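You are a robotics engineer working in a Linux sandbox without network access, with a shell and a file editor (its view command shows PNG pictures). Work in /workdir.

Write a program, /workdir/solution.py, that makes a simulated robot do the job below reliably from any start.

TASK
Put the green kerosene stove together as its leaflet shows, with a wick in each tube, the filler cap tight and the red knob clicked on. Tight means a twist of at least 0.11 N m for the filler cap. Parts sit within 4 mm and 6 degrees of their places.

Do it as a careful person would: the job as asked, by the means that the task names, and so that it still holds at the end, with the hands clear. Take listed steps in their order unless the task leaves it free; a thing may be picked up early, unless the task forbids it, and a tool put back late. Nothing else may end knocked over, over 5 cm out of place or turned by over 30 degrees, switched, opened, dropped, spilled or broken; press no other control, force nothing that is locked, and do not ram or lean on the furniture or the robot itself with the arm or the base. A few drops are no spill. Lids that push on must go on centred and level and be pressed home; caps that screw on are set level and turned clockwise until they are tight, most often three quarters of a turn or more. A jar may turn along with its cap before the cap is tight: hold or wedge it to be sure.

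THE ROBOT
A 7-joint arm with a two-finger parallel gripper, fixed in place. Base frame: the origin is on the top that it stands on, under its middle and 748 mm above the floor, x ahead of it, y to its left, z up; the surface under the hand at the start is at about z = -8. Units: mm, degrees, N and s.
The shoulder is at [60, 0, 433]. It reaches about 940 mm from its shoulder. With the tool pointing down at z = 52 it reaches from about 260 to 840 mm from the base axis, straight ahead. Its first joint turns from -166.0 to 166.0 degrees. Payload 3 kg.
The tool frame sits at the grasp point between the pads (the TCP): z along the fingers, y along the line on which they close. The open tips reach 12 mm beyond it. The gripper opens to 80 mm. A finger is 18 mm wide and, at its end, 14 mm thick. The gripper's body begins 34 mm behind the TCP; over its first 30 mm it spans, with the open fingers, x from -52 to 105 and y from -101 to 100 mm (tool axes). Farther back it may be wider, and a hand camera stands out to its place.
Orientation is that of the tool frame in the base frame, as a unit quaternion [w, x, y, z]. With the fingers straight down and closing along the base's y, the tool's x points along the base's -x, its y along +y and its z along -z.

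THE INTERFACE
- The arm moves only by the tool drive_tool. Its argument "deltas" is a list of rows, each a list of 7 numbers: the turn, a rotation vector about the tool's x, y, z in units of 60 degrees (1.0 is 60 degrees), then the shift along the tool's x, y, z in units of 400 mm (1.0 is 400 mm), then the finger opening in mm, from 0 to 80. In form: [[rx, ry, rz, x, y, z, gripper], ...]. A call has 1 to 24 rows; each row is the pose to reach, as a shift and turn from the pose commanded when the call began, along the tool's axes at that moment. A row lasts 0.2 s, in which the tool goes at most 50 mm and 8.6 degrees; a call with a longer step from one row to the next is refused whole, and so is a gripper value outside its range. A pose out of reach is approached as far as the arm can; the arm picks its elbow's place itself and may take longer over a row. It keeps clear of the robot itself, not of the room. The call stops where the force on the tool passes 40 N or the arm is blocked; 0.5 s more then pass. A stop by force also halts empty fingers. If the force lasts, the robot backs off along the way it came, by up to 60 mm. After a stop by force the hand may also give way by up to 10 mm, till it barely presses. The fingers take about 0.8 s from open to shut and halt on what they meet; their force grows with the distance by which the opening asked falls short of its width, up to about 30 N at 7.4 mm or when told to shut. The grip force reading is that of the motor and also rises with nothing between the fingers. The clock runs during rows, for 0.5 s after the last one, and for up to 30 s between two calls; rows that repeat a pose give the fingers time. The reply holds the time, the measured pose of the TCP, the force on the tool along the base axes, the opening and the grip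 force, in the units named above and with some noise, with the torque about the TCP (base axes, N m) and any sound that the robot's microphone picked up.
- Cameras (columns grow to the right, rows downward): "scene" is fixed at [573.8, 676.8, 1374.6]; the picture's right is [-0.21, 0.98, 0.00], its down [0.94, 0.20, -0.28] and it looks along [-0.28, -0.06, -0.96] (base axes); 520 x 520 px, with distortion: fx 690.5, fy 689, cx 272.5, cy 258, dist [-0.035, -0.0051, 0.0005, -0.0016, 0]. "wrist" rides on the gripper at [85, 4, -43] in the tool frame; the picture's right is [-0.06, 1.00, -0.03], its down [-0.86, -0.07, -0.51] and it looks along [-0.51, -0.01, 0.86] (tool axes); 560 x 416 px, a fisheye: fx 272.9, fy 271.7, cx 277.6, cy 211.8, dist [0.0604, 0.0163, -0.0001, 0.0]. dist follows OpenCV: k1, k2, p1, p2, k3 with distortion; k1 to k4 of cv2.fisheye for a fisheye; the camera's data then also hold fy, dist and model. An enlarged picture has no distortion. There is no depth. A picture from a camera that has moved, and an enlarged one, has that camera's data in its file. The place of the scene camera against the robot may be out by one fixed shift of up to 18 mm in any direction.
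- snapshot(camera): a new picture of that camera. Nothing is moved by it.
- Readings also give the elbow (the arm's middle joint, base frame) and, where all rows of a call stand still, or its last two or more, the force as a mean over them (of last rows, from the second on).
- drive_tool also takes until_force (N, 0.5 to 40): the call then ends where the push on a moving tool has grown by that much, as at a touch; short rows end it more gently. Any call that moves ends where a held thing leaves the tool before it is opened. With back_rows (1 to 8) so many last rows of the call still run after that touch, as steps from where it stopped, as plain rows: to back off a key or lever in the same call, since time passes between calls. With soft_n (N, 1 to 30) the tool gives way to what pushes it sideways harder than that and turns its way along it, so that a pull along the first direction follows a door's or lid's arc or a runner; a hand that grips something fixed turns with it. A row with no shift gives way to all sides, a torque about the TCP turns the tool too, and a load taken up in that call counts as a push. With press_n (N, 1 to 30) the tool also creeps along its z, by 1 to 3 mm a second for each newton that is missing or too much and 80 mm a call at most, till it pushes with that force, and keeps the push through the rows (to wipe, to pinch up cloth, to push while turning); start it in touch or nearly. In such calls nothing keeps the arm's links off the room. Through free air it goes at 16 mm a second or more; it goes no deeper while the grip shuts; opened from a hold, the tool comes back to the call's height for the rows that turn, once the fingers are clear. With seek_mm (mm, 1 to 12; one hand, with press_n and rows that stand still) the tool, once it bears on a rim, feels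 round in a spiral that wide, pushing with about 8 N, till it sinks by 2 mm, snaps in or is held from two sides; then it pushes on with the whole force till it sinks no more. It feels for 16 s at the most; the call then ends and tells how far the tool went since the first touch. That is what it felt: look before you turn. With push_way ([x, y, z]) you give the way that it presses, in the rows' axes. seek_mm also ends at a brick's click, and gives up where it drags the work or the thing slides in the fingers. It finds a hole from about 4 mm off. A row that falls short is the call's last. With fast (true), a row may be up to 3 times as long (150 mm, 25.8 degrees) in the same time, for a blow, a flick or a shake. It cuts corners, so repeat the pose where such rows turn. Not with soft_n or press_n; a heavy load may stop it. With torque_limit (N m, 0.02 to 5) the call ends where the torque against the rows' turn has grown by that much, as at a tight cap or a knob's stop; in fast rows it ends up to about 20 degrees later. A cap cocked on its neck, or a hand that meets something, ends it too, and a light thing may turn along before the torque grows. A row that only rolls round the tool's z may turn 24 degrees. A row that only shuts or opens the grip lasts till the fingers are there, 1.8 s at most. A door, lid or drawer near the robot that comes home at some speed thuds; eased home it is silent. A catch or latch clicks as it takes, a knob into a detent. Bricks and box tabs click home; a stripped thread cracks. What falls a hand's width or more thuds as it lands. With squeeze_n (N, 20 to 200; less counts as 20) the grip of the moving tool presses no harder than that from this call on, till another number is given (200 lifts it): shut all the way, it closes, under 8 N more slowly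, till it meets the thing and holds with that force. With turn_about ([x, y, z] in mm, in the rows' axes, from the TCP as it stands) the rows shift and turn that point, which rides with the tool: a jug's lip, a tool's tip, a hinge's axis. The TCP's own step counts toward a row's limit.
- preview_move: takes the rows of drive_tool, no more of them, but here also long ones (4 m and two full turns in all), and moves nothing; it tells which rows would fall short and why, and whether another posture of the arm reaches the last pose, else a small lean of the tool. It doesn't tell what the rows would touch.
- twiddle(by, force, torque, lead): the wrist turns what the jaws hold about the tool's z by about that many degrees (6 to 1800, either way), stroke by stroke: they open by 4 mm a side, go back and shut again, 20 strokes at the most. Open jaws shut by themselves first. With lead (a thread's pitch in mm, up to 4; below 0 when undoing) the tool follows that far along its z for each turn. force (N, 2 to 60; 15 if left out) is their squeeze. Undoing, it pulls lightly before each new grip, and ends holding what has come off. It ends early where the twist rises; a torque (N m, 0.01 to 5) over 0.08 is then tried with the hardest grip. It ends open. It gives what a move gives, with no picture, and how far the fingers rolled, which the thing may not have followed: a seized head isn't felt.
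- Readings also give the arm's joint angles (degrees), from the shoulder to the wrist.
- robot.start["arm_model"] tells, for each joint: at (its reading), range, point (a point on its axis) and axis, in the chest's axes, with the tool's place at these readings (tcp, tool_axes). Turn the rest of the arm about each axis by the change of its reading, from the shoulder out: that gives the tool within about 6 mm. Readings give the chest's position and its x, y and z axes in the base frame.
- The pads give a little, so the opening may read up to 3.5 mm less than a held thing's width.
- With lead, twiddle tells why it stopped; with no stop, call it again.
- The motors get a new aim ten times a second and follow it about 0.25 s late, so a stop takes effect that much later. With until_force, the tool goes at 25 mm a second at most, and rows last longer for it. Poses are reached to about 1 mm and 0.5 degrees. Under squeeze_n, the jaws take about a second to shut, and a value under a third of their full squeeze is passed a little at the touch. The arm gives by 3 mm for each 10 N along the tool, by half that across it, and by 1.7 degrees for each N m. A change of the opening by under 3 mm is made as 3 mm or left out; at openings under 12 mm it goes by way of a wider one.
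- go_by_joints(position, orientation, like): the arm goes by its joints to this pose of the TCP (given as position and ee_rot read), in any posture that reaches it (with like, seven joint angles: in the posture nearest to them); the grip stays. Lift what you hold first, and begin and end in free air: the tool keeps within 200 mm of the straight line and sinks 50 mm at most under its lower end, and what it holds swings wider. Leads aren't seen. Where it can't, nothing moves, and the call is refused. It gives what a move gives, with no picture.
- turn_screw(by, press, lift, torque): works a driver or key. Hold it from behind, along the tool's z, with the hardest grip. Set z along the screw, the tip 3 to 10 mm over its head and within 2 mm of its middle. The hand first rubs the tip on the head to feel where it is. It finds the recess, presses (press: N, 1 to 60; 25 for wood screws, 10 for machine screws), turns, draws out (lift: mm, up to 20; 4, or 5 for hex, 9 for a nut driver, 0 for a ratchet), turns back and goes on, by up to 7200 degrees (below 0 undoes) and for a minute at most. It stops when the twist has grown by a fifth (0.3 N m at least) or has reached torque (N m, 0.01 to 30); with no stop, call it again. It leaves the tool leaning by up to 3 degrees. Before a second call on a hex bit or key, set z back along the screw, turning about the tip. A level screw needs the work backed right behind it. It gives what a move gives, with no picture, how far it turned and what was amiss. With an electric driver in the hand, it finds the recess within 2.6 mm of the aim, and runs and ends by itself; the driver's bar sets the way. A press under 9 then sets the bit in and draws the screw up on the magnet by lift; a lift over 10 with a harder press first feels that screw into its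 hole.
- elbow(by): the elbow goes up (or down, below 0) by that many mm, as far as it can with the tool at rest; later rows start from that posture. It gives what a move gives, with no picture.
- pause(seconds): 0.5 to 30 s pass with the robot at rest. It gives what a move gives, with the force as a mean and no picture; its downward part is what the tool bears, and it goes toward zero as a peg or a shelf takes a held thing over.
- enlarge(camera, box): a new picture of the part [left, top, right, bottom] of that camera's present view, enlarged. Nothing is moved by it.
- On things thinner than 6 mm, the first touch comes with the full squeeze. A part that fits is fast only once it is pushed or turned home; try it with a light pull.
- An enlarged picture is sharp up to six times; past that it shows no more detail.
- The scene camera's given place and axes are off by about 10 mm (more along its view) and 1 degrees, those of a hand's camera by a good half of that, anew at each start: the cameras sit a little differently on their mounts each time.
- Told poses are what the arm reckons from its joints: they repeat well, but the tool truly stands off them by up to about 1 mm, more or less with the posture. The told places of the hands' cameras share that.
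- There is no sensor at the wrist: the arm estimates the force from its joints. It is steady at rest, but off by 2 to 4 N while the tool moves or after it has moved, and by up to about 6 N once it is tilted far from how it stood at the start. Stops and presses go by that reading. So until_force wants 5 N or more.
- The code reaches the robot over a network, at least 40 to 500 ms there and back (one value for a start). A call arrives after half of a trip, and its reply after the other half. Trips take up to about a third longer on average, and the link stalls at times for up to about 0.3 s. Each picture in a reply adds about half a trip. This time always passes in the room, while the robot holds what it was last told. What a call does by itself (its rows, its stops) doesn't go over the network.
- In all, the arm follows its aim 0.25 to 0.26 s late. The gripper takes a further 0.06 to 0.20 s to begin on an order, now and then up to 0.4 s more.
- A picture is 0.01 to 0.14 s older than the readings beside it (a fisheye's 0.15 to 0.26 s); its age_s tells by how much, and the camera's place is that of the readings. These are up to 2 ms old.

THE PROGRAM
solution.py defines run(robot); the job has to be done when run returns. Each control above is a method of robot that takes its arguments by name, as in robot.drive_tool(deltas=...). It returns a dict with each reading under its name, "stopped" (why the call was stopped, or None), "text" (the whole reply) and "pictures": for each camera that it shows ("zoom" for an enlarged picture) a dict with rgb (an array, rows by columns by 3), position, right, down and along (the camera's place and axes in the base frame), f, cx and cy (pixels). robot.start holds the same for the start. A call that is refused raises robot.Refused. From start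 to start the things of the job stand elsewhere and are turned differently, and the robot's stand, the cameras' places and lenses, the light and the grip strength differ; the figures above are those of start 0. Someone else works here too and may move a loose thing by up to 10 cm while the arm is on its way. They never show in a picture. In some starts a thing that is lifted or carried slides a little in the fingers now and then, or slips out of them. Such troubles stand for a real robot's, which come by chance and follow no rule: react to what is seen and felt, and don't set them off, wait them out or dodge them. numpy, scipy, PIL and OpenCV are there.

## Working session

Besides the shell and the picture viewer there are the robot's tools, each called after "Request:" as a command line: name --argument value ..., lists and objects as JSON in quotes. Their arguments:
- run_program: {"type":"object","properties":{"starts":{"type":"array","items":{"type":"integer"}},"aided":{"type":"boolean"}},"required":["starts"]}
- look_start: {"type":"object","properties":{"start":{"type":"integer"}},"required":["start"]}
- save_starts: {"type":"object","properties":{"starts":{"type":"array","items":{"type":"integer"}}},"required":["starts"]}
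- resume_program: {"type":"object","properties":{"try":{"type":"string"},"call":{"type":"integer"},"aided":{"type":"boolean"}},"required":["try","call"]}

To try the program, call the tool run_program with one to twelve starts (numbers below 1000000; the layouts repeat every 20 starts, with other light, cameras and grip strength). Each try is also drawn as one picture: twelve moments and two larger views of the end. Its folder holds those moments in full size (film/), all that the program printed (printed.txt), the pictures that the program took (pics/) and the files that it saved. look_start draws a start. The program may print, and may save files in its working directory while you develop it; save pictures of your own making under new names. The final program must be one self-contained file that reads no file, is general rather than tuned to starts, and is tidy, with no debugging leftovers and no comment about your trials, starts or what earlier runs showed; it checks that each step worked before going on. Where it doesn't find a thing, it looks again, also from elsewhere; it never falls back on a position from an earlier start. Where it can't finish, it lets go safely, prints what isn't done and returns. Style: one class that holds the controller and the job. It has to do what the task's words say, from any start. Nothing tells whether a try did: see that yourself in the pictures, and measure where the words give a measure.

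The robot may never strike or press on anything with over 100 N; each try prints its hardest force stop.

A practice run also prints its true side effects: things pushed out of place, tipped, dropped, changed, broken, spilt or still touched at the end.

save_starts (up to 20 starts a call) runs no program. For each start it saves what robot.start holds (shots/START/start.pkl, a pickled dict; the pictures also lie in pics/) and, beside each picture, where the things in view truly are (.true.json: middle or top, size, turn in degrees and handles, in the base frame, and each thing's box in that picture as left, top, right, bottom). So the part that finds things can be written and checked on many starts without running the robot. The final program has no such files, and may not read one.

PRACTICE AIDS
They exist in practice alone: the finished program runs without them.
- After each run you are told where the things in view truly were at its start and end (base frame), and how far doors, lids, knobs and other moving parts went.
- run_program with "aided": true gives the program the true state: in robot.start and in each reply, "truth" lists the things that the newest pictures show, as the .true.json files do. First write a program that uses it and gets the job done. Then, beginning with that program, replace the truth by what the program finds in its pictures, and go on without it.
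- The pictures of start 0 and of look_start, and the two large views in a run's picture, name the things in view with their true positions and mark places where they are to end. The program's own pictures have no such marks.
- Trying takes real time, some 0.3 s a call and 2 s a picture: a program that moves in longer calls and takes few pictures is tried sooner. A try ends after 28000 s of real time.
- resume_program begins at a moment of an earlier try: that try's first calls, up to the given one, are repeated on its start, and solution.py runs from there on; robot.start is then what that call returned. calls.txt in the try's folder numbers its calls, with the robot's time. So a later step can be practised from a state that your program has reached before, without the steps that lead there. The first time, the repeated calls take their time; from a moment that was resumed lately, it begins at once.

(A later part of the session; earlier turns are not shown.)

```bash
cd /workdir && cat src/3_job.py | sed -n 1,420p
```

```text
# ---------------------------------------------------------------- the controller and the job

class StoveJob:
    """Drives the arm and assembles the stove. A step that goes wrong raises RuntimeError and is tried again."""

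    def __init__(self, robot):
        self.robot = robot
        self.reply = self.tool = self.aim = None
        self.clicked = False
        self.note(robot.pause(seconds=1))
        self.opening = 80.0
        self.lens = robot.snapshot(camera="wrist")["pictures"]["wrist"]
        self.mount = inv(self.tool) @ camera_pose(self.lens)
        self.fix = np.eye(4)
        self.scale = 1.0
        self.table = 0.0
        self.tank = None
        self.fitted = []
        self.loose = []
        self.load = None
        self.clutter = np.zeros((0, 3))
        self.ground = PLATE
        self.stations = self.first_views = None
        self.last_seen = self.tool
        self.blocked = []

    # ------------------------------------------------------------ moving

    def note(self, reply):
        self.reply = reply
        self.tool = frame(reply["position"])
        self.tool[:3, :3] = Rotation.from_quat(np.roll(reply["ee_rot"], -1)).as_matrix()
        self.aim = self.tool
        self.clicked |= bool(re.search("heard:.*(snap|click)", reply.get("text", "")))

    def rows(self, poses):
        """Rows count from the commanded pose, which self.aim keeps track of."""
        changes = [inv(self.aim) @ pose for pose in poses]
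        return [np.r_[turn_of(change) / 60, change[:3, 3] / 400, self.opening].tolist() for change in changes]

    def drive(self, poses, **options):
        """One call through these poses."""
        self.note(self.robot.drive_tool(deltas=self.rows(poses), **options))
        miss = inv(poses[-1]) @ self.tool
        if not self.reply["stopped"] and "press_n" not in options and norm(miss[:3, 3]) < 8 and norm(turn_of(miss)) < 3:
            self.aim = poses[-1] @ frame(0.35 * miss[:3, 3], 0.35 * turn_of(miss))
        if self.load:
            self.last_seen = self.tool
            if self.reply["finger_gap"] < 0.4 * self.load.gap:
                self.load = None
                raise RuntimeError("it slipped out of the fingers")

    def follow(self, poses, **options):
        """Goes through the poses and tells whether it got to the last."""
        poses = in_rows(self.aim, poses)
        for first in range(0, len(poses), 23):
            leg = poses[first:first + 23]
            self.drive(leg + leg[-1:], **options)
            if self.reply["stopped"] or apart(leg[-1], self.tool) > 8:
                return False
        return True

    def move(self, goal, step=40, **options):
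        return self.follow(path(self.aim, goal, step), **options)

    def feel(self, goal, step=10):
        """Goes slowly to the goal, ending at a touch that is felt twice; tells whether it got there."""
        touched = None
        while not self.move(goal, step, until_force=6):
            if touched is not None and apart(touched, goal) < apart(self.tool, goal) + 1.5:
                return False
            touched, step = self.tool, min(step, 2.5)
        return True

    def settle(self, goal):
        for _ in range(3):
            if norm(goal[:2, 3] - self.tool[:2, 3]) > 0.5:
                self.move(goal, 5)

    def grip(self, squeeze=200):
        """Shuts the fingers and tells how wide they stay."""
        self.opening = 0.0
        for _ in range(3):
            self.drive([self.aim], squeeze_n=squeeze)
            if not self.reply["stopped"]:
                break
        return self.reply["finger_gap"]

    def release(self):
        self.opening, self.load = min(80.0, self.reply["finger_gap"] + 8), None
        for _ in range(3):
            self.drive([self.aim])
            if not self.reply["stopped"]:
                break

    def obstacles(self, *without):
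        """The tops of all that is known to stand around."""
        tops = [self.clutter, np.c_[PLATE, np.full(len(PLATE), 45)], circle(SHOULDER[:2], 85, 290, 40)]
        tops += [hull_of(part.model, part.pose) for part in self.loose if all(part is not other for other in without)]
        return np.vstack(tops + [hull_of(self.stove(), self.tank)])

    def nearby(self, pose, *without):
        tops = self.obstacles(*without)
        points = columns(tops[norm(tops[:, :2] - pose[:2, 3], axis=1) < 280], pose[2, 3] - 25)
        return points[np.unique(np.round(points / 5), axis=0, return_index=True)[1]]

    def route(self, goal):
        """Poses over all obstacles to the goal, or to as low over it as is clear. A load is carried low."""
        if self.tank is None:
            return path(self.aim, at_least(goal, 300), 35)
        spread, margin, least = (22, 12, 30) if self.load else (45, 30, 150)
        unseen = [around_base(around, radius, 280) for around in (self.stations[0] - 10, self.stations[-1] + 10)
                  for radius in range(100, 1000, 10)]
        below = skyline(np.vstack([self.obstacles(), unseen]), spread)

        def lift(placed):
            return (np.maximum(below(placed) + margin, self.table + least) - placed[:, 2]).max()

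        poses, heights = [self.aim] + long_path(self.aim, goal, 20), []
        for pose in poses:
            points = [box_points(*box, 15) for box in finger_boxes(self.reply["finger_gap"]) + body_boxes(pose)]
            points = np.vstack(points + ([hull_of(self.load.model, self.load.held)] if self.load else []))
            pose = raised(pose, lift(carry(pose, points)))
            heights.append(pose[2, 3] + max(0, lift(carry(eased(pose), points))))
        heights[0], heights[-1] = max(heights[0], self.aim[2, 3]), max(heights[-1], goal[2, 3])
        heights = np.minimum(np.maximum.accumulate(heights), np.maximum.accumulate(heights[::-1])[::-1])
        steps = np.abs(np.subtract.outer(range(len(poses)), range(len(poses))))
        heights = (heights - 20 * np.maximum(steps - 1, 0)).max(1)
        poses = [raised(pose, height - pose[2, 3]) for pose, height in zip(poses, heights)]
        return path(self.aim, poses[0], 25) + poses[1:]

    def rise(self, by):
        self.move(raised(self.aim, by), 10)

    def go_by_joints(self, goal, like):
        turn = np.roll(Rotation.from_matrix(goal[:3, :3]).as_quat(), 1)
        try:
            self.note(self.robot.go_by_joints(position=goal[:3, 3].tolist(), orientation=turn.tolist(), like=like))
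        except self.robot.Refused:
            self.move(goal)

    def swing(self, goal):
        """Climbs, and goes by the joints to a pose high in the air, into the posture with the elbow straight up."""
        place = self.tool[:3, 3]
        high = downward(around_base(azimuth(place), np.clip(distance_out(place), 380, 620), 380), heading_of(self.tool))
        if place[2] < 340 and not self.follow(self.route(high)):
            if self.reply["stopped"]:
                raise RuntimeError("the hand was stopped on its way up")
            self.go_by_joints(high, self.reply["joint angles"])
        self.go_by_joints(goal, [azimuth(goal[:3, 3]), 0, 0, 110, 0, 70, -45 - wrist_turn(goal)])

    def unhook(self):
        """Frees an arm that begins with its forearm behind the robot's mast: round the back and over the base."""
        if self.reply["elbow"][0] < -80 and azimuth(self.tool[:3, 3]) > 90:
            self.move(downward(around_base(145, 520, 450), 190 + wrist_turn(self.tool)))
            self.move(downward(around_base(179, 480, 550), 179))
            self.go_by_joints(downward(around_base(179, 130, 850), 179, 30), [160, -30, 20, 60, 0, 60, 0])
            self.go_by_joints(downward(around_base(80, 130, 850), 80, 30), [80, -30, 0, 60, 0, 60, 0])

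    def wound_up(self):
        aside = polar(1, azimuth(self.tool[:3, 3]) + 90) @ (self.reply["elbow"] - SHOULDER)[:2]
        return abs(aside) > 110 or abs(self.reply["joint angles"][2]) > 60 or abs(self.reply["joint angles"][4]) > 110

    def fly(self, goal):
        """Goes along the route to the goal, setting right an arm that has wound up."""
        for again in (False, True):
            if again or self.wound_up() and not self.load:
                around = np.clip(azimuth(self.tool[:3, 3]), -90, 90)
                self.swing(downward(around_base(around, 520, 400), around + 45 + wrist_turn(goal)))
            if self.follow(self.route(goal)) or not self.reply["stopped"] and self.follow(self.route(goal)):
                return
            if self.reply["stopped"]:
                break
        self.blocked.append(goal)
        raise RuntimeError("the hand was stopped on its way")

    def lower(self, goal, step=10):
        if not self.feel(goal, step) and apart(goal, self.tool) > 3:
            raise RuntimeError("the hand met something on its way down")

    def best_in_reach(self, options):
        """The cheapest of some (cost, tool's pose, ...); a steep pose is first tried out without moving."""
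        for option in sorted(options, key=lambda option: option[0])[:120]:
            if tilt_of(option[1]) > STEEP:
                return option
            poses = long_path(self.aim, raised(option[1], 150), 100)
            rows = self.rows([eased(pose) for pose in poses[::len(poses) // 20 + 1]] + [option[1]])
            if "every row is in reach" in self.robot.preview_move(deltas=rows)["text"]:
                return option
        raise RuntimeError("it is out of reach")

    # ------------------------------------------------------------ looking

    def stove(self):
        return model_of("tank", self.scale, self.fitted)

    def look(self, point=None, radius=95):
        """A view from the wrist once it is at rest, enlarged around the point where that shows more."""
        time.sleep(0.3)
        half = np.inf
        if point is not None:
            eye = SimpleNamespace(lens=self.lens, pose=self.tool @ self.mount @ self.fix)
            half = self.lens["f"] * np.arctan(radius / norm(point - eye.pose[:3, 3]))
        if half < 165:
            middle = np.clip(project(eye, point), half, np.array(self.lens["rgb"].shape[1::-1]) - half)
            box = [int(edge) for edge in np.r_[middle - half, middle + half]]
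            view = make_view(self.robot.enlarge(camera="wrist", box=box)["pictures"]["zoom"], self.fix)
        else:
            view = make_view(self.robot.snapshot(camera="wrist")["pictures"]["wrist"], self.fix)
        view.tool = view.told @ inv(self.mount)
        blank_hand(view, view.tool, self.reply["finger_gap"])
        return view

    def hover(self, around, radius, height, target):
        """Brings the camera high over the work, looking at the table the target's distance out."""
        slant = np.degrees(np.arctan2(target - radius, height) - np.arctan2(-self.mount[0, 2], self.mount[2, 2]))
        self.swing(downward(around_base(around, radius, height), around, slant) @ frame(-self.mount[:3, 3]))

    def overview(self, around, radius):
        self.hover(around, radius, 540, 520)
        return self.look()

    def screens(self, *without):
        """What may hide things in a view."""
        parts = [part for part in self.loose if all(apart(part.pose, pose) > 15 for pose in without)]
        return [(part.model, part.pose) for part in parts] + [(self.stove(), self.tank)]

    def facing(self, point, heading, distance, pitch=0.0, roll=0.0):
        """The tool's pose from which its camera sees the point well clear of the fingers."""
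        sight = distance * np.array([-np.sin(np.radians(26)), 0, np.cos(np.radians(26))])
        return downward(point, heading, pitch, roll) @ frame(-sight - self.mount[:3, 3])

    def inspect(self, model, pose, earlier=()):
        """A close view of what is expected at the pose, from a new side where little hides it."""
        middle, radius = ball_of(model, pose)
        radius = max(95, radius + 10)
        distance = max(2.1 * radius, (self.table + 250 - middle[2]) / 0.9)
        screens = self.screens(pose)[:-1] if model.shape == "tank" else self.screens(pose)
        options = []
        for heading, pitch in product(heading_of(self.tool) + np.arange(0, 360, 20), (0, 20, -25, -50)):
            tool = self.facing(middle, heading, distance, pitch)
            eye = SimpleNamespace(pose=tool @ self.mount)
            if reachable(tool):
                covered = sum(hidden(eye, hull_of(model, pose), *screen).mean() for screen in screens)
                alike = sum(max(0, 1.5 - 2 * apart(eye.pose, view.pose) / distance) for view in earlier)
                turning = abs(wrist_turn(tool)) + abs(wrist_turn(tool) - wrist_turn(self.tool))
                options.append((covered + alike + abs(pitch) / 100 + turning / 1200, tool))
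        if not options:
            raise RuntimeError("it can't be looked at")
        self.fly(cheapest(options)[1])
        view = self.look(middle, radius)
        view.screens = screens
        return view

    def calibrate(self):
        """Finds the tank, and by it the stove's size, the table's height and the camera mount's error."""
        start = np.clip(azimuth(self.tool[:3, 3]), -80, 80)
        for around in np.clip(start + np.array([0, -30, 30, -70, 70, 0]), -105, 105):
            view = self.overview(around, 500)
            grid = ground_grid(view.pose[:2, 3] - 500, view.pose[:2, 3] + 500, 2.5)
            hints = [hint for size in np.arange(0.88, 1.12, 0.025)
                     for hint in peaks(rim_map([view], grid, rims_of(model_of("tank", size), -5)), grid, 100, 1)]
            if self.measure_tank(max(hints, key=lambda hint: hint[0])[1]):
                return
        raise RuntimeError("the tank was not found")

    def measure_tank(self, near):
        views, sightings = [], []
        for turn, distance, pitch, roll in ((0, 330, -15, 0), (-80, 230, 0, 0), (0, 230, -22, -22),
                                            (0, 230, -22, 22), (95, 230, 0, 0), (0, 230, 0, 0)):
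            middle = np.r_[near, 80]
            if not self.move(self.facing(middle, azimuth(middle) + turn, distance, pitch, roll)):
                continue
            view = self.look(middle, 105)
            sighting = spot_bare_tank(view, near)
            if sighting[2] > 0.65:
                views.append(view)
                sightings.append(sighting)
                near = sightings[0][0][:2, 3]
            elif not views:
                return False
        if len(views) < 5:
            return False
        fix, tank, scale, stray = solve_mount(views, sightings)
        if stray > 3 or abs(scale - 1) > 0.2:
            return False
        self.fix, self.tank, self.scale, self.table = fix, tank, scale, tank[2, 3]
        self.stations = azimuth(tank[:3, 3]) + np.arange(-80, 61, 10)
        return True

    def track_tank(self, view, give=1.5):
        """Follows the tank, which slides easily, and tells whether it has stayed about where it was."""
        pose = refine([view], self.stove(), self.tank, (give, give, 0, 0, 0, give / 1.5), reaches=(6, 4, 2.5, 2))
        quality = support(view, self.stove(), pose)
        for other, _ in spot(view, self.stove(), self.tank[:3, 3], 120) if quality < 0.6 else []:
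            for alike in (other @ spin(angle) for angle in range(0, 360, 60)):
                rival = support(view, self.stove(), alike) - norm(turn_of(inv(self.tank) @ alike)) / 500
                if rival > quality + 0.04:
                    pose, quality = alike, rival
        if quality < 0.42:
            raise RuntimeError("the tank isn't where it was")
        self.tank, before = pose, self.tank
        return apart(pose, before) < 6

    def wanted(self, kind):
        """How many parts of this kind are still to be found."""
        known = [k for k, _ in self.fitted] + [part.kind for part in self.loose + [self.load] if part]
        return [k for k, _ in STEPS].count(kind) - known.count(kind)

    def survey(self, missing=None, effort=0):
        """Looks over the whole work place for the loose parts and for whatever else stands there."""
        views = [self.overview(around, (540, 440)[k % 2]) for k, around in enumerate(self.stations)]
        self.first_views = self.first_views or views
        rim = np.array([around_base(around + more, 960, 0) for around in self.stations for more in (-20, 0, 20)])
        grid = ground_grid(rim.min(0), rim.max(0), 2.0)
        self.clutter, self.loose = with_boards(relief(views, grid, self.table), self.table), []
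        self.track_tank(self.inspect(self.stove(), self.tank))
        for kind in ("stand", "shield", "outer", "inner", "wick", "spreader", "knob", "cap"):
            if kind != missing or kind == "wick":
                self.find(kind, views, grid, 0)
        if missing:
            self.find_fallen(missing, views, grid, effort)
            self.find(missing, views, grid, effort)
        for model, pose in [(part.model, part.pose) for part in self.loose] + [(self.stove(), self.tank)]:
            self.clutter = self.clutter[inside(self.clutter, hull_of(model, pose)) < -14]
            self.ground = np.vstack([self.ground, hull_of(model, pose)[:, :2]])

    def find(self, kind, views, grid, effort):
        """Has a close look at each place where the wide views suggest a standing part of this kind."""
        if not self.wanted(kind):
            return
        model = model_of("stored wick" if kind == "wick" else kind, self.scale)
        level = self.table + HOLDER_FLOOR * self.scale * (kind == "wick")
        hints = []
        for score, place in peaks(rim_map(views, grid, rims_of(model, level)) * self.surveyed(grid), grid, 15, 16):
            pose = frame(np.r_[place, level])
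            fits = [match(view, model, pose, [pose])[0] + has_colour(view, model, pose) / 2
                    for view in sorted(views, key=lambda view: apart(view.pose, pose))[:6]]
            if not self.taken(pose):
                hints.append((score + np.mean(sorted(fits)[3:]) - max(0, apart(pose, self.tank) - 400) / 600, pose))
        for _, hint in sorted(hints, key=lambda hint: -hint[0])[:3 + self.wanted(kind) + effort]:
            close = []
            while len(close) < 2 and self.wanted(kind) and not self.taken(hint):
                try:
                    close.append(self.inspect(model, hint, close))
                except RuntimeError:
                    break
                for pose, quality in spot(close[-1], model, hint[:3, 3], *((100, 12) if kind == "wick" else (20, 2))):
                    like_socket = kind == "wick" and norm((close[-1].pose - pose)[:2, 3]) < 45
                    if quality > 0.72 and not like_socket and self.wanted(kind) and not self.taken(pose):
                        self.loose.append(SimpleNamespace(kind=kind, model=model, pose=pose))

    def find_fallen(self, kind, views, grid, effort):
        """Searches where the wide views show something new, the nearer to where the part was lost the sooner."""
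        middle, radius = ball_of(model_of(kind, self.scale), frame((0, 0, self.table)))
        on_tank = norm(grid - self.tank[:2, 3], axis=2) < 108 * self.scale
        change = cv2.GaussianBlur(novelty(self.first_views, views, grid, middle[2] + 60 * on_tank), (0, 0), radius / 3)
        change = change * self.surveyed(grid) / (1 + on_tank + (norm(grid - self.last_seen[:2, 3], axis=2) / 500) ** 2)
        for _, place in peaks(change, grid, 40 + radius, 2 + 2 * effort):
            if self.wanted(kind):
                self.search(kind, place, max(0.85 - 0.05 * effort, 0.68))

    def search(self, kind, place, least=0.72):
        """Looks from four sides for a part that lies anyhow near this place, on the table or on the stove."""
        model, near, views = model_of(kind, self.scale), frame(np.r_[place, self.table]), []
        (middle, radius), out = ball_of(model, near), distance_out(place)
        for aside, back in ((-230, 80), (0, -80), (0, 270), (230, 80)):
            around = np.clip(azimuth(place) + bearing((out, aside)), self.stations[0] - 10, self.stations[-1] + 10)
            self.hover(around, np.clip(out - back, 330, 680), 430, out)
            views.append(self.look(middle, radius + 75))
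            views[-1].screens = self.screens()
        known = [self.seat_pose(seat) for other, seat in self.fitted if other == kind]
        known += [part.pose for part in self.loose if part.kind == kind]
        heights = (0, 55, 110) if apart(near, self.tank) < 150 + radius else (0,)
        found = [(-quality, pose) for height in heights
                 for pose, quality in spot_fallen(views, model, near[:3, 3] + (0, 0, height), self.table, known)
                 if quality > least and hull_of(model, pose)[:, 2].min() < self.table + heights[-1] + 40]
        if found:
            pose = rested(model, cheapest(found)[1], self.table)
            self.loose.append(SimpleNamespace(kind=kind, model=model, pose=pose))

    def surveyed(self, places, margin=-8):
        """Which places lie in the arm's reach and, by this angle, inside the sector that the wide views cover."""
        x, y = np.moveaxis(places - SHOULDER[:2], -1, 0)
        aside = np.abs(np.degrees(np.arctan2(y, x)) - self.stations.mean())
        return (aside < np.ptp(self.stations) / 2 - margin) & (np.abs(np.hypot(x, y) - 535) < 385)

    def taken(self, pose):
        return apart(pose, self.tank) < 105 * self.scale or any(apart(pose, part.pose) < 15 for part in self.loose)

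    # ------------------------------------------------------------ picking up

    def grips(self, part):
        """All ways to take a part, as (tool's pose, grasp, part's pose). A sleeve's top is the end that is taken."""
        pose = part.pose if part.kind == "stand" else part.pose @ spin(bearing(part.pose[2]))
        turned_over = upended(pose, GRASPS[part.kind].mirror * self.scale)
        hull = hull_of(part.model, pose)
        floor = hull[:, 2].min() + 1.5
        pitches = range(-102, 103, 6) if tilt_of(pose) > 10 else range(-42, 43, 7)
        headings = range(0, 360, 15 if part.kind == "stand" else 10)
        holds = [(GRASPS[part.kind], pose), (GRASPS_FROM_BELOW[part.kind], turned_over)]
        if part.kind == "inner" and tilt_of(pose) > 60:
            holds += [(INNER_BY_WALL, pose), (INNER_BY_WALL, turned_over)]
        for hold, end in holds:
            for pitch, heading, side in product(pitches, headings, {-hold.aside, hold.aside}):
                height = hold.tips * self.scale + polar(6, abs(pitch)).sum()
                tool = end @ downward(np.r_[polar(side * self.scale, heading + 90), height], heading, pitch)
                tool = tool @ frame((0, 0, -6))
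                lift = max(0, floor - tips_height(tool, hold.width * self.scale + 15))
                tool = frame(lift * np.r_[-end[:2, 2], 1]) @ tool
                if tilt_of(tool) > 112 and abs(tool[2, 1]) < 0.6 and lift < 12.5:
                    yield tool, hold, end if part.kind in SLEEVES else pose
        for pitch, heading in product(range(-28, 29, 7), headings) if tilt_of(pose) > 60 else ():
            tool = downward(ball_of(part.model, pose)[0], heading, pitch)
            width = np.ptp(hull @ tool[:3, 1])
            if width < 65 and abs(tool[:, 1] @ pose[:, 2]) > 0.97:
                yield raised(tool, max(0, floor - tips_height(tool, 0))), grasp(0, width / self.scale, 0), pose
```

```bash
cd /workdir && sed -n 420,753p src/3_job.py
```

```text
    def plan_grip(self, part, *without):
        """The grip that leaves the hand room and is nearest to the part's axis, as (cost, *grip, strain)."""
        hull, options = hull_of(part.model, part.pose), []
        points = self.nearby(frame(np.r_[hull[:, :2].mean(0), hull[:, 2].max() / 2]), part, *without)
        for tool, hold, pose in [grip for grip in self.grips(part) if reachable(grip[0])]:
            own = np.vstack([hull, columns(hull[norm(hull[:, :2] - tool[:2, 3], axis=1) > 30], tool[2, 3])])
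            strain = self.strain(tool, hold.width * self.scale + 15, np.vstack([points, own]) if hold.aside else points)
            options.append((strain + righting(inv(tool) @ pose) + 20 * abs(tool[2, 1]), tool, hold, pose, strain))
        return self.best_in_reach(options)

    def strain(self, tool, opening, points):
        """A cost for how awkward a pose of the hand is, or has proved to be."""
        failed = sum(apart(tool, other) < 60 and norm(turn_of(inv(other) @ tool)) < 35 for other in self.blocked)
        stretch = max(0, norm(reach_of(tool)) - ARM_REACH[1] + 14)
        return crowding(tool, opening, points, self.table) + (wrist_turn(tool) / 90) ** 2 + stretch + 10 * failed

    def pick(self, kind):
        """Takes a part so that it can be put on. One that has fallen over is stood up first."""
        leave = [kind, "wick"]
        for _ in range(7):
            if not self.load:
                self.take(self.choose(kind, leave))
            if self.load.kind == kind and self.load.upright:
                return
            leave.append(self.load.kind)
            self.search(self.load.kind, self.set_down(kind))
        raise RuntimeError("it could not be stood up")

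    def choose(self, kind, leave):
        """The part of this kind that is easiest to get at, or else a loose neighbour that is in its way."""
        plans = [(*self.plan_grip(part), part) for part in self.loose if part.kind == kind]
        if not plans:
            raise RuntimeError("it was not found")
        *_, strain, part = cheapest(plans)
        if strain > 18:
            plans += [(self.plan_grip(part, other)[0] + self.plan_grip(other)[0] + 12, other) for other in self.loose
                      if other.kind not in leave and apart(other.pose, part.pose) < 260]
        return cheapest(plans)[-1]

    def free_places(self, due):
        """Places on the table where the load leaves room around the stove and the parts, as (cost, place)."""
        radius = max(40, rims_of(self.load.model, 0)[0][0] if self.load.kind != "wick" else 0)
        beside = self.clutter[inside(self.clutter, self.ground) > -150, :2]
        grid = ground_grid(self.tank[:2, 3] - 450, self.tank[:2, 3] + 450, 10)
        places, tops = grid.reshape(-1, 2), self.obstacles()
        room = np.min([KDTree(tops[:, :2]).query(places)[0], KDTree(tops[tops[:, 2] > 200, :2]).query(places)[0] - 90,
                       inside(places, np.vstack([self.ground, beside]))], axis=0) - radius
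        cost = (norm(places - self.tool[:2, 3], axis=1) / 40 + np.abs(norm(places - SHOULDER[:2], axis=1) - 520) / 20
                + np.maximum(60 - room, 0) / 4 + 5 * np.maximum(15 - room, 0))
        for pose, wanted in [(part.pose, 130 if part.kind == due else 70) for part in self.loose] + [(self.tank, 160)]:
            cost += np.maximum(wanted + radius - norm(places - pose[:2, 3], axis=1), 0) / 2
        merit = self.surveyed(grid, 15) / (1 + cost.reshape(grid.shape[:2]))
        return [(1 / score, place) for score, place in peaks(merit, grid, 40, 8)]

    def stances(self):
        """Some poses of the tool that rest the load on the table at the origin, as (cost, pose)."""
        stances = []
        for pitch in range(-80, 81, 2):
            pose = downward((0, 0, 0), 0, pitch) @ self.load.held
            foot = np.r_[ball_of(self.load.model, pose)[0][:2], hull_of(self.load.model, pose)[:, 2].min()]
            tool = downward((0, 0, self.table) - foot, 0, pitch)
            tool = raised(tool, max(0, self.table + 1 - tips_height(tool, 0)))
            if crowding(frame((500, 0, 0)) @ tool, 0, self.clutter[:0], self.table) < 1:
                stances.append((tilt_of(pose) / 2 + 10 * (tilt_of(pose) > 101), tool))
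        return sorted(stances, key=lambda stance: stance[0])[:17:4]

    def set_down(self, due):
        """Sets the load on the table, as nearly upright as the hand allows and out of the way of the kind of part
        that is due. Tells where."""
        self.track_load(self.look())
        options, stances = [], self.stances()
        for cost, place in self.free_places(due):
            points = self.nearby(frame(np.r_[place, self.table]))
            regrips = [downward(np.r_[place, self.table + 22], heading, PITCHES[0]) for heading in range(0, 360, 15)]
            regrips = [self.strain(tool, 45, points) if reachable(tool) else 80 for tool in regrips]
            for heading, (lean, stance) in product(range(0, 360, 15), stances):
                tool = frame(np.r_[place, 0], (0, 0, heading)) @ stance
                pose = tool @ self.load.held
                later = regrips[round(bearing(pose[:, 2]) / 15) % 24] * (tilt_of(pose) > 12)
                if reachable(tool):
                    strain = self.strain(tool, self.load.gap + 10, points)
                    options.append(((cost + later) / 2 + lean + strain, tool, place))
        _, tool, place = self.best_in_reach(options)
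        self.fly(tool)
        self.feel(raised(tool, -2), 3)
        self.release()
        self.move(self.aim @ frame((0, 0, -35)), 6)
        self.rise(100)
        return place

    def take(self, part):
        _, grip, hold, part.pose, _ = self.plan_grip(part)
        held, back = inv(grip) @ part.pose, frame((0, 0, -30 * (tilt_of(part.pose) > 15) * bool(hold.aside)))
        self.opening, self.last_seen = hold.width * self.scale + 15, part.pose
        self.fly(raised(grip @ back, 90))
        self.confirm(part)
        self.lower(raised(part.pose @ inv(held) @ back, 40))
        self.confirm(part)
        if back[2, 3]:
            self.lower(part.pose @ inv(held) @ back, 3)
        self.lower(part.pose @ inv(held), 3)
        gap, upright = self.grip(), tilt_of(held) > 150 and tilt_of(part.pose) < 60
        if not max(0.25, upright * hold.width * self.scale - 4) < gap < hold.width * self.scale + 2.5:
            raise RuntimeError("the fingers did not close on it")
        self.loose = [other for other in self.loose if other is not part]
        self.load = SimpleNamespace(kind=part.kind, gap=gap, held=inv(self.tool) @ part.pose, upright=upright,
                                    model=model_of("held wick" if part.kind == "wick" else part.kind, self.scale))
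        self.load.held[1, 3] = held[1, 3]
        self.rise(30)

    def confirm(self, part):
        """Makes sure that a part still stands where it was seen, unless it is hidden from here."""
        hull = hull_of(part.model, part.pose)
        view = self.look(hull.mean(0), max(95, 1.1 * ball_of(part.model, part.pose)[1]))
        view.screens = self.screens(part.pose)
        if len(outline(part.model, part.pose, view)[0]) < 20:
            return
        trials = [frame(shift) @ part.pose for shift in product(*[np.arange(-5, 5.1, 0.5)] * 2, [0])]
        pose, quality = refit(view, part.model, part.pose, trials, (0.6, 0.6, 0, 0, 0, 0.5), frame(hull.mean(0)))
        if quality < 0.5:
            raise RuntimeError("it isn't where it was")
        part.pose = pose

    # ------------------------------------------------------------ putting on

    def track_load(self, view):
        """Finds how the part sits between the fingers, where it may have slid, swung or, held by its wall, turned."""
        slide, yaw = (0, 8) if GRASPS[self.load.kind].aside else (1 if self.load.kind == "wick" else 5, 0)
        trials = [view.tool @ frame((x, 0, z), (0, swing, 0) + turn * self.load.held[:3, 2]) @ self.load.held
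                  for x, turn in product(range(-slide, slide + 1), range(-yaw, yaw + 1))
                  for z, swing in product(range(-4, 10), range(-15, 16))]
        pose, _ = refit(view, self.load.model, view.tool @ self.load.held, trials,
                        (slide / 6 + yaw / 10, 0.3, 1, 0.7, 1.5, 0.7 + yaw / 10), view.tool)
        self.load.held = inv(view.tool) @ pose

    def plan_turn(self, seat):
        """By how much the part is best turned on its seat, for the hand's sake."""
        points, options = self.nearby(seat), []
        for turn in range(0, 360, 120 if self.load.kind == "stand" else 10):
            tool = seat @ spin(turn) @ inv(self.load.held)
            options.append((self.strain(tool, self.load.gap + 10, points) - 100 * reachable(tool)
                            + abs(wrist_turn(tool) - wrist_turn(self.tool)) / 180, turn))
        return min(options)[1]

    def seat_pose(self, seat):
        return self.tank @ frame(self.scale * np.array(seat))

    def seated_tool(self, seat, turn):
        """Where the tool stands when what it holds is on its seat."""
        return self.seat_pose(seat) @ spin(turn) @ inv(self.load.held)

    def lowest(self, tool, kind):
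        """The tool's pose, raised as far as is needed to keep the finger tips off the stove."""
        return raised(tool, max(0, self.table + GRASPS[kind].floor * self.scale - tips_height(tool, -28)))

    def line_up(self, give):
        view = self.look()
        self.track_load(view)
        view.screens = [(self.load.model, view.tool @ self.load.held)]
        if not self.track_tank(view, give):
            raise RuntimeError("the tank has been moved")

    def place(self, kind, seat):
        """Lowers what the hand holds into its seat and lets it go there."""
        clear, guided = self.scale * np.array(ENTRIES[kind])
        turn = self.plan_turn(self.seat_pose(seat))
        self.fly(self.seated_tool(seat, turn))
        self.line_up(1.5)
        self.move(at_least(self.seated_tool(seat, turn), self.aim[2, 3]), 10)
        self.lower(raised(self.seated_tool(seat, turn), clear))
        self.line_up(0.3)
        goal = self.seated_tool(seat, turn)
        self.settle(raised(goal, clear))
        self.clicked = False
        if not self.feel(self.lowest(raised(goal, -1), kind), 2.5):
            for options in ({}, {"seek_mm": 3}):
                if self.tool[2, 3] > goal[2, 3] + guided:
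                    self.drive([self.aim] * 4, press_n=8, push_way=(-self.aim[2, :3]).tolist(), **options)
            if self.tool[2, 3] > goal[2, 3] + guided:
                raise RuntimeError("it did not go down into its seat")
        self.release()
        self.rise(25)

    def press(self, point, forces):
        """Presses on a point with the shut fingers, harder and harder until something clicks."""
        place = point + (0, 0, 12)
        points = self.nearby(frame(place))
        tool = min((downward(place, heading) for heading in range(0, 360, 10)),
                   key=lambda pose: self.strain(pose, 0, points) - 100 * reachable(pose))
        self.fly(tool)
        self.opening = 0.0
        self.lower(raised(tool, 6))
        self.feel(raised(tool, -1), 2)
        for force in forces:
            if not self.clicked:
                self.drive([self.aim] * 8, press_n=force)
        self.rise(35)

    def plan_strokes(self, place):
        """The heading from which the hand can turn clockwise about this place, and by how much."""
        points = self.nearby(frame(place))
        headings = azimuth(place) + 45 + np.arange(140, -121, -10)
        costs = [self.strain(downward(place, heading), 38 * self.scale, points) for heading in headings]
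        _, first, count = min((max(costs[first:first + count + 1]) - count / 2, first, count)
                              for count in range(3, 13) for first in range(len(headings) - count))
        return headings[first], 10 * count

    def twist(self):
        """Tries the cap with a short turn. Its twist is the torque that goes when the fingers open."""
        self.grip(24)
        self.drive([self.aim @ spin(angle) for angle in (2, 4, 6)])
        held = self.reply["ft_torque"][2]
        self.release()
        return held - self.reply["ft_torque"][2]

    def tighten(self, seat):
        """Screws the cap down in strokes that leave the hand room, until it is measured to be tight."""
        place = carry(self.seat_pose(seat), (0, 0, 12 + 10 * self.scale))
        heading, stroke = self.plan_strokes(place)
        opening = GRASPS["cap"].width * self.scale + 9
        self.fly(downward(place, heading))
        self.opening = opening
        self.lower(downward(place + (0, 0, 3), heading))
        for turn in range(0, 1440, stroke):
            self.opening = opening
            self.drive([self.aim])
            if not self.move(downward(place + (0, 0, max(0, 3 - turn / 180)), heading)):
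                break
            self.note(self.robot.twiddle(by=stroke, force=20, torque=1.45 * TIGHT, lead=2))
            if "twist" in (self.reply["stopped"] or ""):
                if any(self.twist() > 1.2 * TIGHT for _ in range(6)):
                    return
            elif self.reply["stopped"]:
                break
        raise RuntimeError("it did not get tight")

    def locate(self, kind, seat):
        """Looks for the part on or over its seat; gives its pose, or None."""
        model = model_of(kind, self.scale)
        view = self.inspect(model, self.seat_pose(seat))
        view.screens[-1] = (model, self.seat_pose(seat))
        self.track_tank(view)
        view.screens[-1] = (self.stove(), self.tank)
        leans = [0] if kind == "wick" else range(-8, 9, 2)
        trials = [self.seat_pose(seat) @ frame((0, 0, height), (a, b, 0))
                  for height, a, b in product(range(0, ENTRIES[kind][0], 2), leans, leans)]
        pose, quality = refit(view, model, self.seat_pose(seat), trials, (0.5, 0.5, 1, 1, 1, 0))
        if kind != "wick":
            return pose if quality > 0.55 else None
        empty_tube = brassiness(view, pose, 31 * self.scale) > brassiness(view, self.tank, 103 * self.scale) + 0.52
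        return pose if quality > 0.68 and not empty_tube else None

    def is_home(self, pose, seat):
        return pose is not None and apart(pose, self.seat_pose(seat)) < 2.5 and tilt_of(pose) < 4

    def secure(self, kind, seat, pose):
        """Tightens, clicks, nudges or sets anew a part that is on its seat, and tells whether it is home then."""
        if kind == "cap":
            self.tighten(seat)
        elif kind == "knob":
            self.press(carry(pose, (0, 0, 17.8 * self.scale)), (14, 22, 30, 30))
            if not self.clicked:
                raise RuntimeError("it did not click")
        elif self.is_home(pose, seat):
            return True
        elif kind == "wick":
            self.clicked = False
            self.press(carry(pose, (0, 0, 54 * self.scale)), (6,))
        else:
            self.take(SimpleNamespace(kind=kind, model=model_of(kind, self.scale), pose=pose))
            self.place(kind, seat)
        return self.is_home(self.locate(kind, seat), seat)

    # ------------------------------------------------------------ the job

    def withdraw(self):
        """Gets the hand up and clear, after a setback or at the end."""
        self.blocked.append(self.tool)
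        for _ in range(3):
            try:
                if not self.load and self.opening < 1:
                    self.release()
                self.rise(30)
                return self.fly(at_least(self.aim, 300))
            except (RuntimeError, self.robot.Refused) as why:
                print(f"While drawing back: {why}")

    def let_go(self):
        """Puts down what the hand still holds when the job can't be finished."""
        for _ in range(3):
            try:
                if self.load:
                    self.set_down(None)
            except (RuntimeError, self.robot.Refused) as why:
                print(f"While letting go: {why}")
                self.withdraw()

    def fit(self, kind, seat):
        """One step of the leaflet."""
        for attempt in range(6):
            try:
                pose = self.locate(kind, seat) if attempt and not self.load else None
                if pose is None:
                    if not self.first_views:
                        self.survey()
                    elif attempt and not self.load:
                        self.survey(kind, attempt)
                    self.pick(kind)
                    self.place(kind, seat)
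                    pose = self.locate(kind, seat)
                if pose is None or not self.secure(kind, seat, pose):
                    raise RuntimeError("it does not sit on its seat")
                return self.fitted.append((kind, seat))
            except (RuntimeError, self.robot.Refused) as why:
                print(f"{NAMES[kind]}: {why}")
                self.withdraw()
        raise RuntimeError(f"the {NAMES[kind]} could not be put on")

    def assemble(self):
        try:
            self.unhook()
            self.calibrate()
            for kind, seat in STEPS:
                self.fit(kind, seat)
            print("The stove is put together.")
        except (RuntimeError, self.robot.Refused) as why:
            print(f"Stopped: {why}. Not done:", ", ".join(NAMES[kind] for kind, _ in STEPS[len(self.fitted):]))
            self.let_go()
        self.withdraw()


def run(robot):
    StoveJob(robot).assemble()
```

```bash
cd /workdir && cat src/1_head.py
```

```text
"""Puts the kerosene stove together in the leaflet's order.

Lengths are in mm and angles in degrees; a pose is a 4 x 4 matrix in the base frame.
"""
import re
import time
from itertools import product
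from types import SimpleNamespace

import cv2
import numpy as np
from numpy.linalg import inv, norm
from scipy.optimize import least_squares
from scipy.spatial import KDTree
from scipy.spatial.transform import Rotation


def polar(radius, angle):
    return radius * np.array([np.cos(np.radians(angle)), np.sin(np.radians(angle))])


def drum(radius, low, high, edges, at=(0.0, 0.0), bore=0.0):
    """An upright cylinder. Edges names what shows: (t)op, (f)oot, (s)ides, the bore's (T)op and (F)oot."""
    return SimpleNamespace(radius=radius, low=low, high=high, edges=edges, at=np.array(at), bore=bore)


def grasp(tips, width, mirror, aside=0.0, floor=0.0):
    """How high the finger tips hold a part and across what width, about which height this is mirrored for a
    grip from below, how far off the part's axis they hold, and how low they may go on the stove."""
    return SimpleNamespace(tips=tips, width=width, mirror=mirror, aside=aside, floor=floor)


# The stove at its nominal size; each part's origin is the middle of its foot.
TUBES = [polar(34.43, 60 * k) for k in range(6)]
SOCKETS = [polar(88, 90 + 120 * k) for k in range(3)]
NECK = polar(86, -90)
SPINDLE = polar(86.7, 30)
HOLDER_FLOOR = 5.8
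SHAPES = {
    "tank": [drum(107.1, 0, 56.3, "t"), drum(61.0, 60, 67.6, "t"), drum(56.9, 60, 71.5, "t"),
             drum(45.2, 72, 79.2, "t"), drum(43.0, 72, 83.5, "t"),
             drum(20.5, 84, 98.5, "t"), drum(16.9, 84, 103.4, "t"),
             drum(10.6, 60, 72.4, "t", NECK), drum(8.24, 73, 73.65, "t", NECK),
             drum(2.93, 60, 77.7, "t", SPINDLE)]
            + [d for at in TUBES for d in (drum(7.77, 84, 115.6, "t", at, 7), drum(5.98, 114, 114.6, "t", at))]
            + [d for at in SOCKETS for d in (drum(8.9, 60, 75.6, "t", at, 7), drum(5.03, 73, 73.5, "t", at))],
    "cap": [drum(14.9, 0, 14.0, "tfsF", bore=11.9), drum(12.9, 14, 16.0, "t")],
    "knob": [drum(13.2, 0, 14.0, "fsF", bore=4.5), drum(13.45, 14, 14.7, "t"), drum(10.45, 14.7, 17.8, "t")],
    "wick": [drum(5.45, 1.0, 16.1, "tfs"), drum(5.25, 16.1, 53.2, "ts")],
    "held wick": [drum(5.45, 1.6, 16.1, "tfs"), drum(5.3, 16.1, 53, "s"), drum(4.6, 53, 54, "t")],
    "stored wick": [drum(6.4, 0, 20.2, "t"), drum(5.3, 20.2, 53.2, "ts")],
    "inner": [drum(22.6, 0, 84.8, "tfsTF", bore=20.9)],
    "spreader": [drum(17.7, 0, 8.0, "f"), drum(28.8, 8, 10.0, "tf"), drum(27.95, 10, 11.8, "t"),
                 drum(7.5, 12, 26.9, "ts"), drum(6.5, 26.9, 27.85, "t")],
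    "outer": [drum(47.2, 0, 100.0, "tfsTF", bore=45.45)],
    "shield": [drum(63.9, 0, 114.6, "tfsTF", bore=62.0)],
    "stand": [drum(96.55, 121, 130, "tfTF", bore=75.6)] + [drum(4.0, 2, 121, "fs", at) for at in SOCKETS],
}
BARS = [(np.r_[polar(44, a) + polar(side, a + 90), 143], np.r_[polar(94, a) + polar(side, a + 90), 143])
        for a in (90, 210, 330) for side in (-3, 3)]
RIMS = {"tank": [(107.1, 56.3), (61, 67.6)], "cap": [(14.2, 14.5)], "knob": [(13.3, 14.5)],
        "stored wick": [(5.3, 53.0)], "inner": [(22.8, 84.8)], "spreader": [(28.7, 10)],
        "outer": [(47.4, 100)], "shield": [(64.1, 114.6)], "stand": [(96.55, 128), (75.6, 126)]}
GRASPS = {"cap": grasp(6.5, 29.4, 7.5, floor=73), "knob": grasp(7, 26.4, 8, floor=72.5),
          "wick": grasp(38, 10.6, 27, floor=117), "inner": grasp(67, 45.2, 42.4, floor=139),
          "spreader": grasp(14, 15, 9), "outer": grasp(91, 1.8, 50, 46.3, floor=172.7),
          "shield": grasp(105, 1.9, 57.3, 63, floor=173), "stand": grasp(118, 21, 125.5, 86.1, floor=176)}
GRASPS_FROM_BELOW = {**GRASPS, "spreader": grasp(-1.5, 57.6, 9)}
INNER_BY_WALL = grasp(77, 2.5, 42.4, 21.5)
SLEEVES = ("inner", "outer", "shield")

# The leaflet's steps: each part and its seat in the tank's frame.
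STEPS = ([("cap", (*NECK, 63.5)), ("knob", (*SPINDLE, 66))] + [("wick", (*at, 83.5)) for at in TUBES]
         + [("inner", (0, 0, 83.5)), ("spreader", (0, 0, 159.3)), ("outer", (0, 0, 71.5)),
            ("shield", (0, 0, 60)), ("stand", (0, 0, 60))])
# How far over its seat a part is still clear of everything, and from how far over it the seat guides it.
ENTRIES = {"cap": (17, 6), "knob": (17, 6), "wick": (37, 22), "inner": (59, 18), "spreader": (15, 4),
           "outer": (20, 11), "shield": (20, 10), "stand": (22, 12)}
TIGHT = 0.11
NAMES = {"cap": "filler cap", "knob": "red knob", "wick": "wick", "inner": "inner sleeve", "spreader": "spreader",
         "outer": "outer sleeve", "shield": "heat shield", "stand": "pot stand", "tank": "tank"}

SHOULDER = np.array([60.0, 0.0, 433.0])
ARM_REACH = (216, 716)
STEEP = 149
PITCHES = (-54, 28)
PLATE = np.array(list(product(range(-170, 171, 20), repeat=2)))


# ---------------------------------------------------------------- geometry

def cheapest(options):
    """Of some tuples that begin with a cost, the one that costs least."""
    return min(options, key=lambda option: option[0])


def wrap(angle):
    return (angle + 180) % 360 - 180


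def unit(v):
    return v / np.maximum(norm(v, axis=-1, keepdims=True), 1e-9)


def bearing(v):
    return float(np.degrees(np.arctan2(v[1], v[0])))


def frame(place=(0, 0, 0), turn=(0, 0, 0)):
    """The pose at this place, turned by this rotation vector."""
    pose = np.eye(4)
    pose[:3, :3] = Rotation.from_rotvec(turn, degrees=True).as_matrix()
    pose[:3, 3] = place
    return pose


def spin(angle):
    return frame(turn=(0, 0, angle))


def turn_of(pose):
    return Rotation.from_matrix(pose[:3, :3]).as_rotvec(degrees=True)


def upended(pose, height):
    """The pose turned over about this height of its own."""
    return pose @ frame((0, 0, 2 * height), (0, 180, 0))


def tilt_of(pose):
    return float(np.degrees(np.arccos(np.clip(pose[2, 2], -1, 1))))


def carry(pose, points):
    return np.asarray(points, float) @ pose[:3, :3].T + pose[:3, 3]


def raised(pose, by):
    return frame((0, 0, by)) @ pose


def at_least(pose, height):
    return raised(pose, max(0, height - pose[2, 3]))


def apart(one, other):
    return float(norm(one[:3, 3] - other[:3, 3]))


def turned(offsets, angle):
    return np.array(offsets) @ spin(angle)[:2, :2].T


# ---------------------------------------------------------------- the arm and the hand

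def downward(place, heading, pitch=0.0, roll=0.0):
    """The tool with its fingers down and leaning towards the heading by the pitch; its camera trails."""
    pose = frame(place)
    pose[:3, :3] = Rotation.from_euler("ZYX", [heading, -pitch, roll], degrees=True).as_matrix() * [-1, 1, -1]
    return pose


def heading_of(tool):
    return bearing([tool[1, 1] - tool[0, 0], -tool[0, 1] - tool[1, 0]])


def azimuth(place):
    return bearing(place[:2] - SHOULDER[:2])


def around_base(around, radius, height):
    return np.r_[SHOULDER[:2] + polar(radius, around), height]


def distance_out(place):
    return float(norm(place[:2] - SHOULDER[:2]))


def wrist_turn(tool):
    """About how far the last joint stands from the middle of its range."""
    return wrap(heading_of(tool) - azimuth(tool[:3, 3]) - 45)


def wrist_of(tool):
    """Where the wrist's joints meet, in the tool's frame."""
    return np.r_[88 * unit(carry(inv(tool), SHOULDER)[:2]), -207]


def reach_of(tool):
    """The way from the shoulder to the wrist."""
    return carry(tool, wrist_of(tool)) - SHOULDER


def reachable(tool):
    reach = reach_of(tool)
    return ARM_REACH[0] < norm(reach) < ARM_REACH[1] and norm(reach[:2]) > 130 and abs(wrist_turn(tool)) < 150


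def eased(tool):
    """The pose, leaning outward as far as the wrist needs to keep its distance from the shoulder."""
    lean = frame(tool[:3, 3], np.r_[polar(1, azimuth(tool[:3, 3]) + 90), 0]) @ frame(-tool[:3, 3])
    while norm(reach_of(tool)) < ARM_REACH[0]:
        tool = lean @ tool
    return tool


def in_rows(start, poses):
    """The poses, eased, with more between those that are too far apart for one row."""
    rows = [start]
    for pose in map(eased, poses):
        last, change = rows[-1], inv(rows[-1]) @ pose
        count = int(max(norm(change[:3, 3]) / 48, norm(turn_of(change)) / 8.2)) + 1
        rows += [last @ frame(t * change[:3, 3], t * turn_of(change)) for t in np.arange(1, count + 1) / count]
    return rows[1:]


def path(start, end, step):
    """Poses on an arc round the base, turning the way that the last joint's range allows."""
    places = np.array([(azimuth(p[:3, 3]), distance_out(p[:3, 3]), p[2, 3]) for p in (start, end)])
    change = places[1] - places[0]
    length = norm(change * (np.radians(places[:, 1].max()), 1, 1))
    swing = wrist_turn(end) - wrist_turn(start) + change[0]
    first, last = [turn_of(inv(downward((0, 0, 0), heading_of(p))) @ p) for p in (start, end)]
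    count = int(max(length / step, np.hypot(swing, norm(last - first)) / 7.2)) + 1
    return [downward(around_base(*places[0] + t * change), heading_of(start) + t * swing)
            @ frame(turn=(1 - t) * first + t * last) for t in np.arange(1, count + 1) / count]


def long_path(start, end, step):
    """Like path, but a tool that leans far stands up for the way between, so that the wrist doesn't flip over."""
    stops = [start] + [downward(p[:3, 3], heading_of(p)) for p in (start, end) if tilt_of(p) < STEEP] + [end]
    return [pose for one, other in zip(stops, stops[1:]) for pose in path(one, other, step)]


def finger_boxes(opening):
    """The fingers as boxes (middle, half size) in the tool's frame."""
    return [box for side in (-1, 1) for box in (((0, side * (opening / 2 + 7), 3), (9, 7, 9)),
                                                ((0, side * (opening / 2 + 12), -11), (10, 9, 5)),
                                                ((0, side * (opening / 2 + 18), -25), (10, 9, 9)))]


def body_boxes(tool):
    """The hand's body, its camera, the wrist and the forearm's end, likewise."""
    wrist, reach = wrist_of(tool), reach_of(tool)
    elbow = SHOULDER + reach / 2 + (0, 0, np.sqrt(max(355 ** 2 - reach @ reach / 4, 0)))
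    return [((0, 0, -52), (20, 101, 18)), ((0, 0, -90), (28, 101, 20)), ((-36, 0, -78), (16, 16, 32)),
            ((63, 0, -79), (47, 20, 32)), ((0, 0, -195), (50, 50, 85)), (wrist - (0, 0, 33), (55, 55, 90)),
            (wrist + 110 * unit(carry(inv(tool), elbow) - wrist), (50, 50, 50))]


def tips_height(tool, opening):
    return carry(tool, list(product((-9, 9), (-opening / 2 - 14, opening / 2 + 14), [12])))[:, 2].min()


def box_points(middle, half, spacing):
    axes = [np.linspace(-h, h, int(2 * h / spacing) + 2) for h in half]
    return middle + np.stack(np.meshgrid(*axes), axis=-1).reshape(-1, 3)


def crowding(tool, opening, points, table):
    """A cost for how near the hand comes to the points or the table; from about 10 on, it touches."""
    local = carry(inv(tool), points)
    cost = 0.0
    for boxes, wanted, floor in ((finger_boxes(opening), 8, table), (body_boxes(tool), 25, table + 3)):
        for middle, half in boxes:
            room = (np.abs(local - middle) - half).max(1).min(initial=99)
            lowest = carry(tool, middle)[2] - np.abs(tool[2, :3]) @ half
            cost += 4 * max(0, 1 - room / wanted) + 3 * max(0, 2 - room) + 6 * max(0, floor - lowest)
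    return cost


def righting(held):
    """A cost for getting a part upright that is held like this; over a table, the hand leans only so far."""
    slant, pitch = 180 - tilt_of(held), bearing(-held[2::-2, 2])
    left = tilt_of(downward((0, 0, 0), 0, np.clip(pitch, *PITCHES)) @ held)
    return min(slant, 30) / 4 + left / 4 + 10 * ((slant > 30) + (left > 45) + (left > 101))


def inside(points, region):
    """How far each point lies within the region's outline, seen from above."""
    edge = cv2.convexHull(np.float32(region[:, :2]))
    return np.array([cv2.pointPolygonTest(edge, point[:2], True) for point in points])


def skyline(tops, spread):
    """A function that tells the greatest height within the spread of some points."""
    def cells(points):
        return tuple(np.clip(np.round(points[:, :2].T / 5).astype(int) + 300, 0, 599))

    heights = np.full((600, 600), -99, np.float32)
    np.maximum.at(heights, cells(tops), tops[:, 2])
    heights = cv2.dilate(heights, cv2.getStructuringElement(cv2.MORPH_ELLIPSE, (2 * (spread // 5) + 1,) * 2))
    return lambda points: heights[cells(points)]


def columns(tops, floor):
    """Fills the space under these points, as the hand comes from above."""
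    points = np.vstack([tops - [0, 0, depth] for depth in range(0, 300, 15)])
    return points[points[:, 2] > floor]
```

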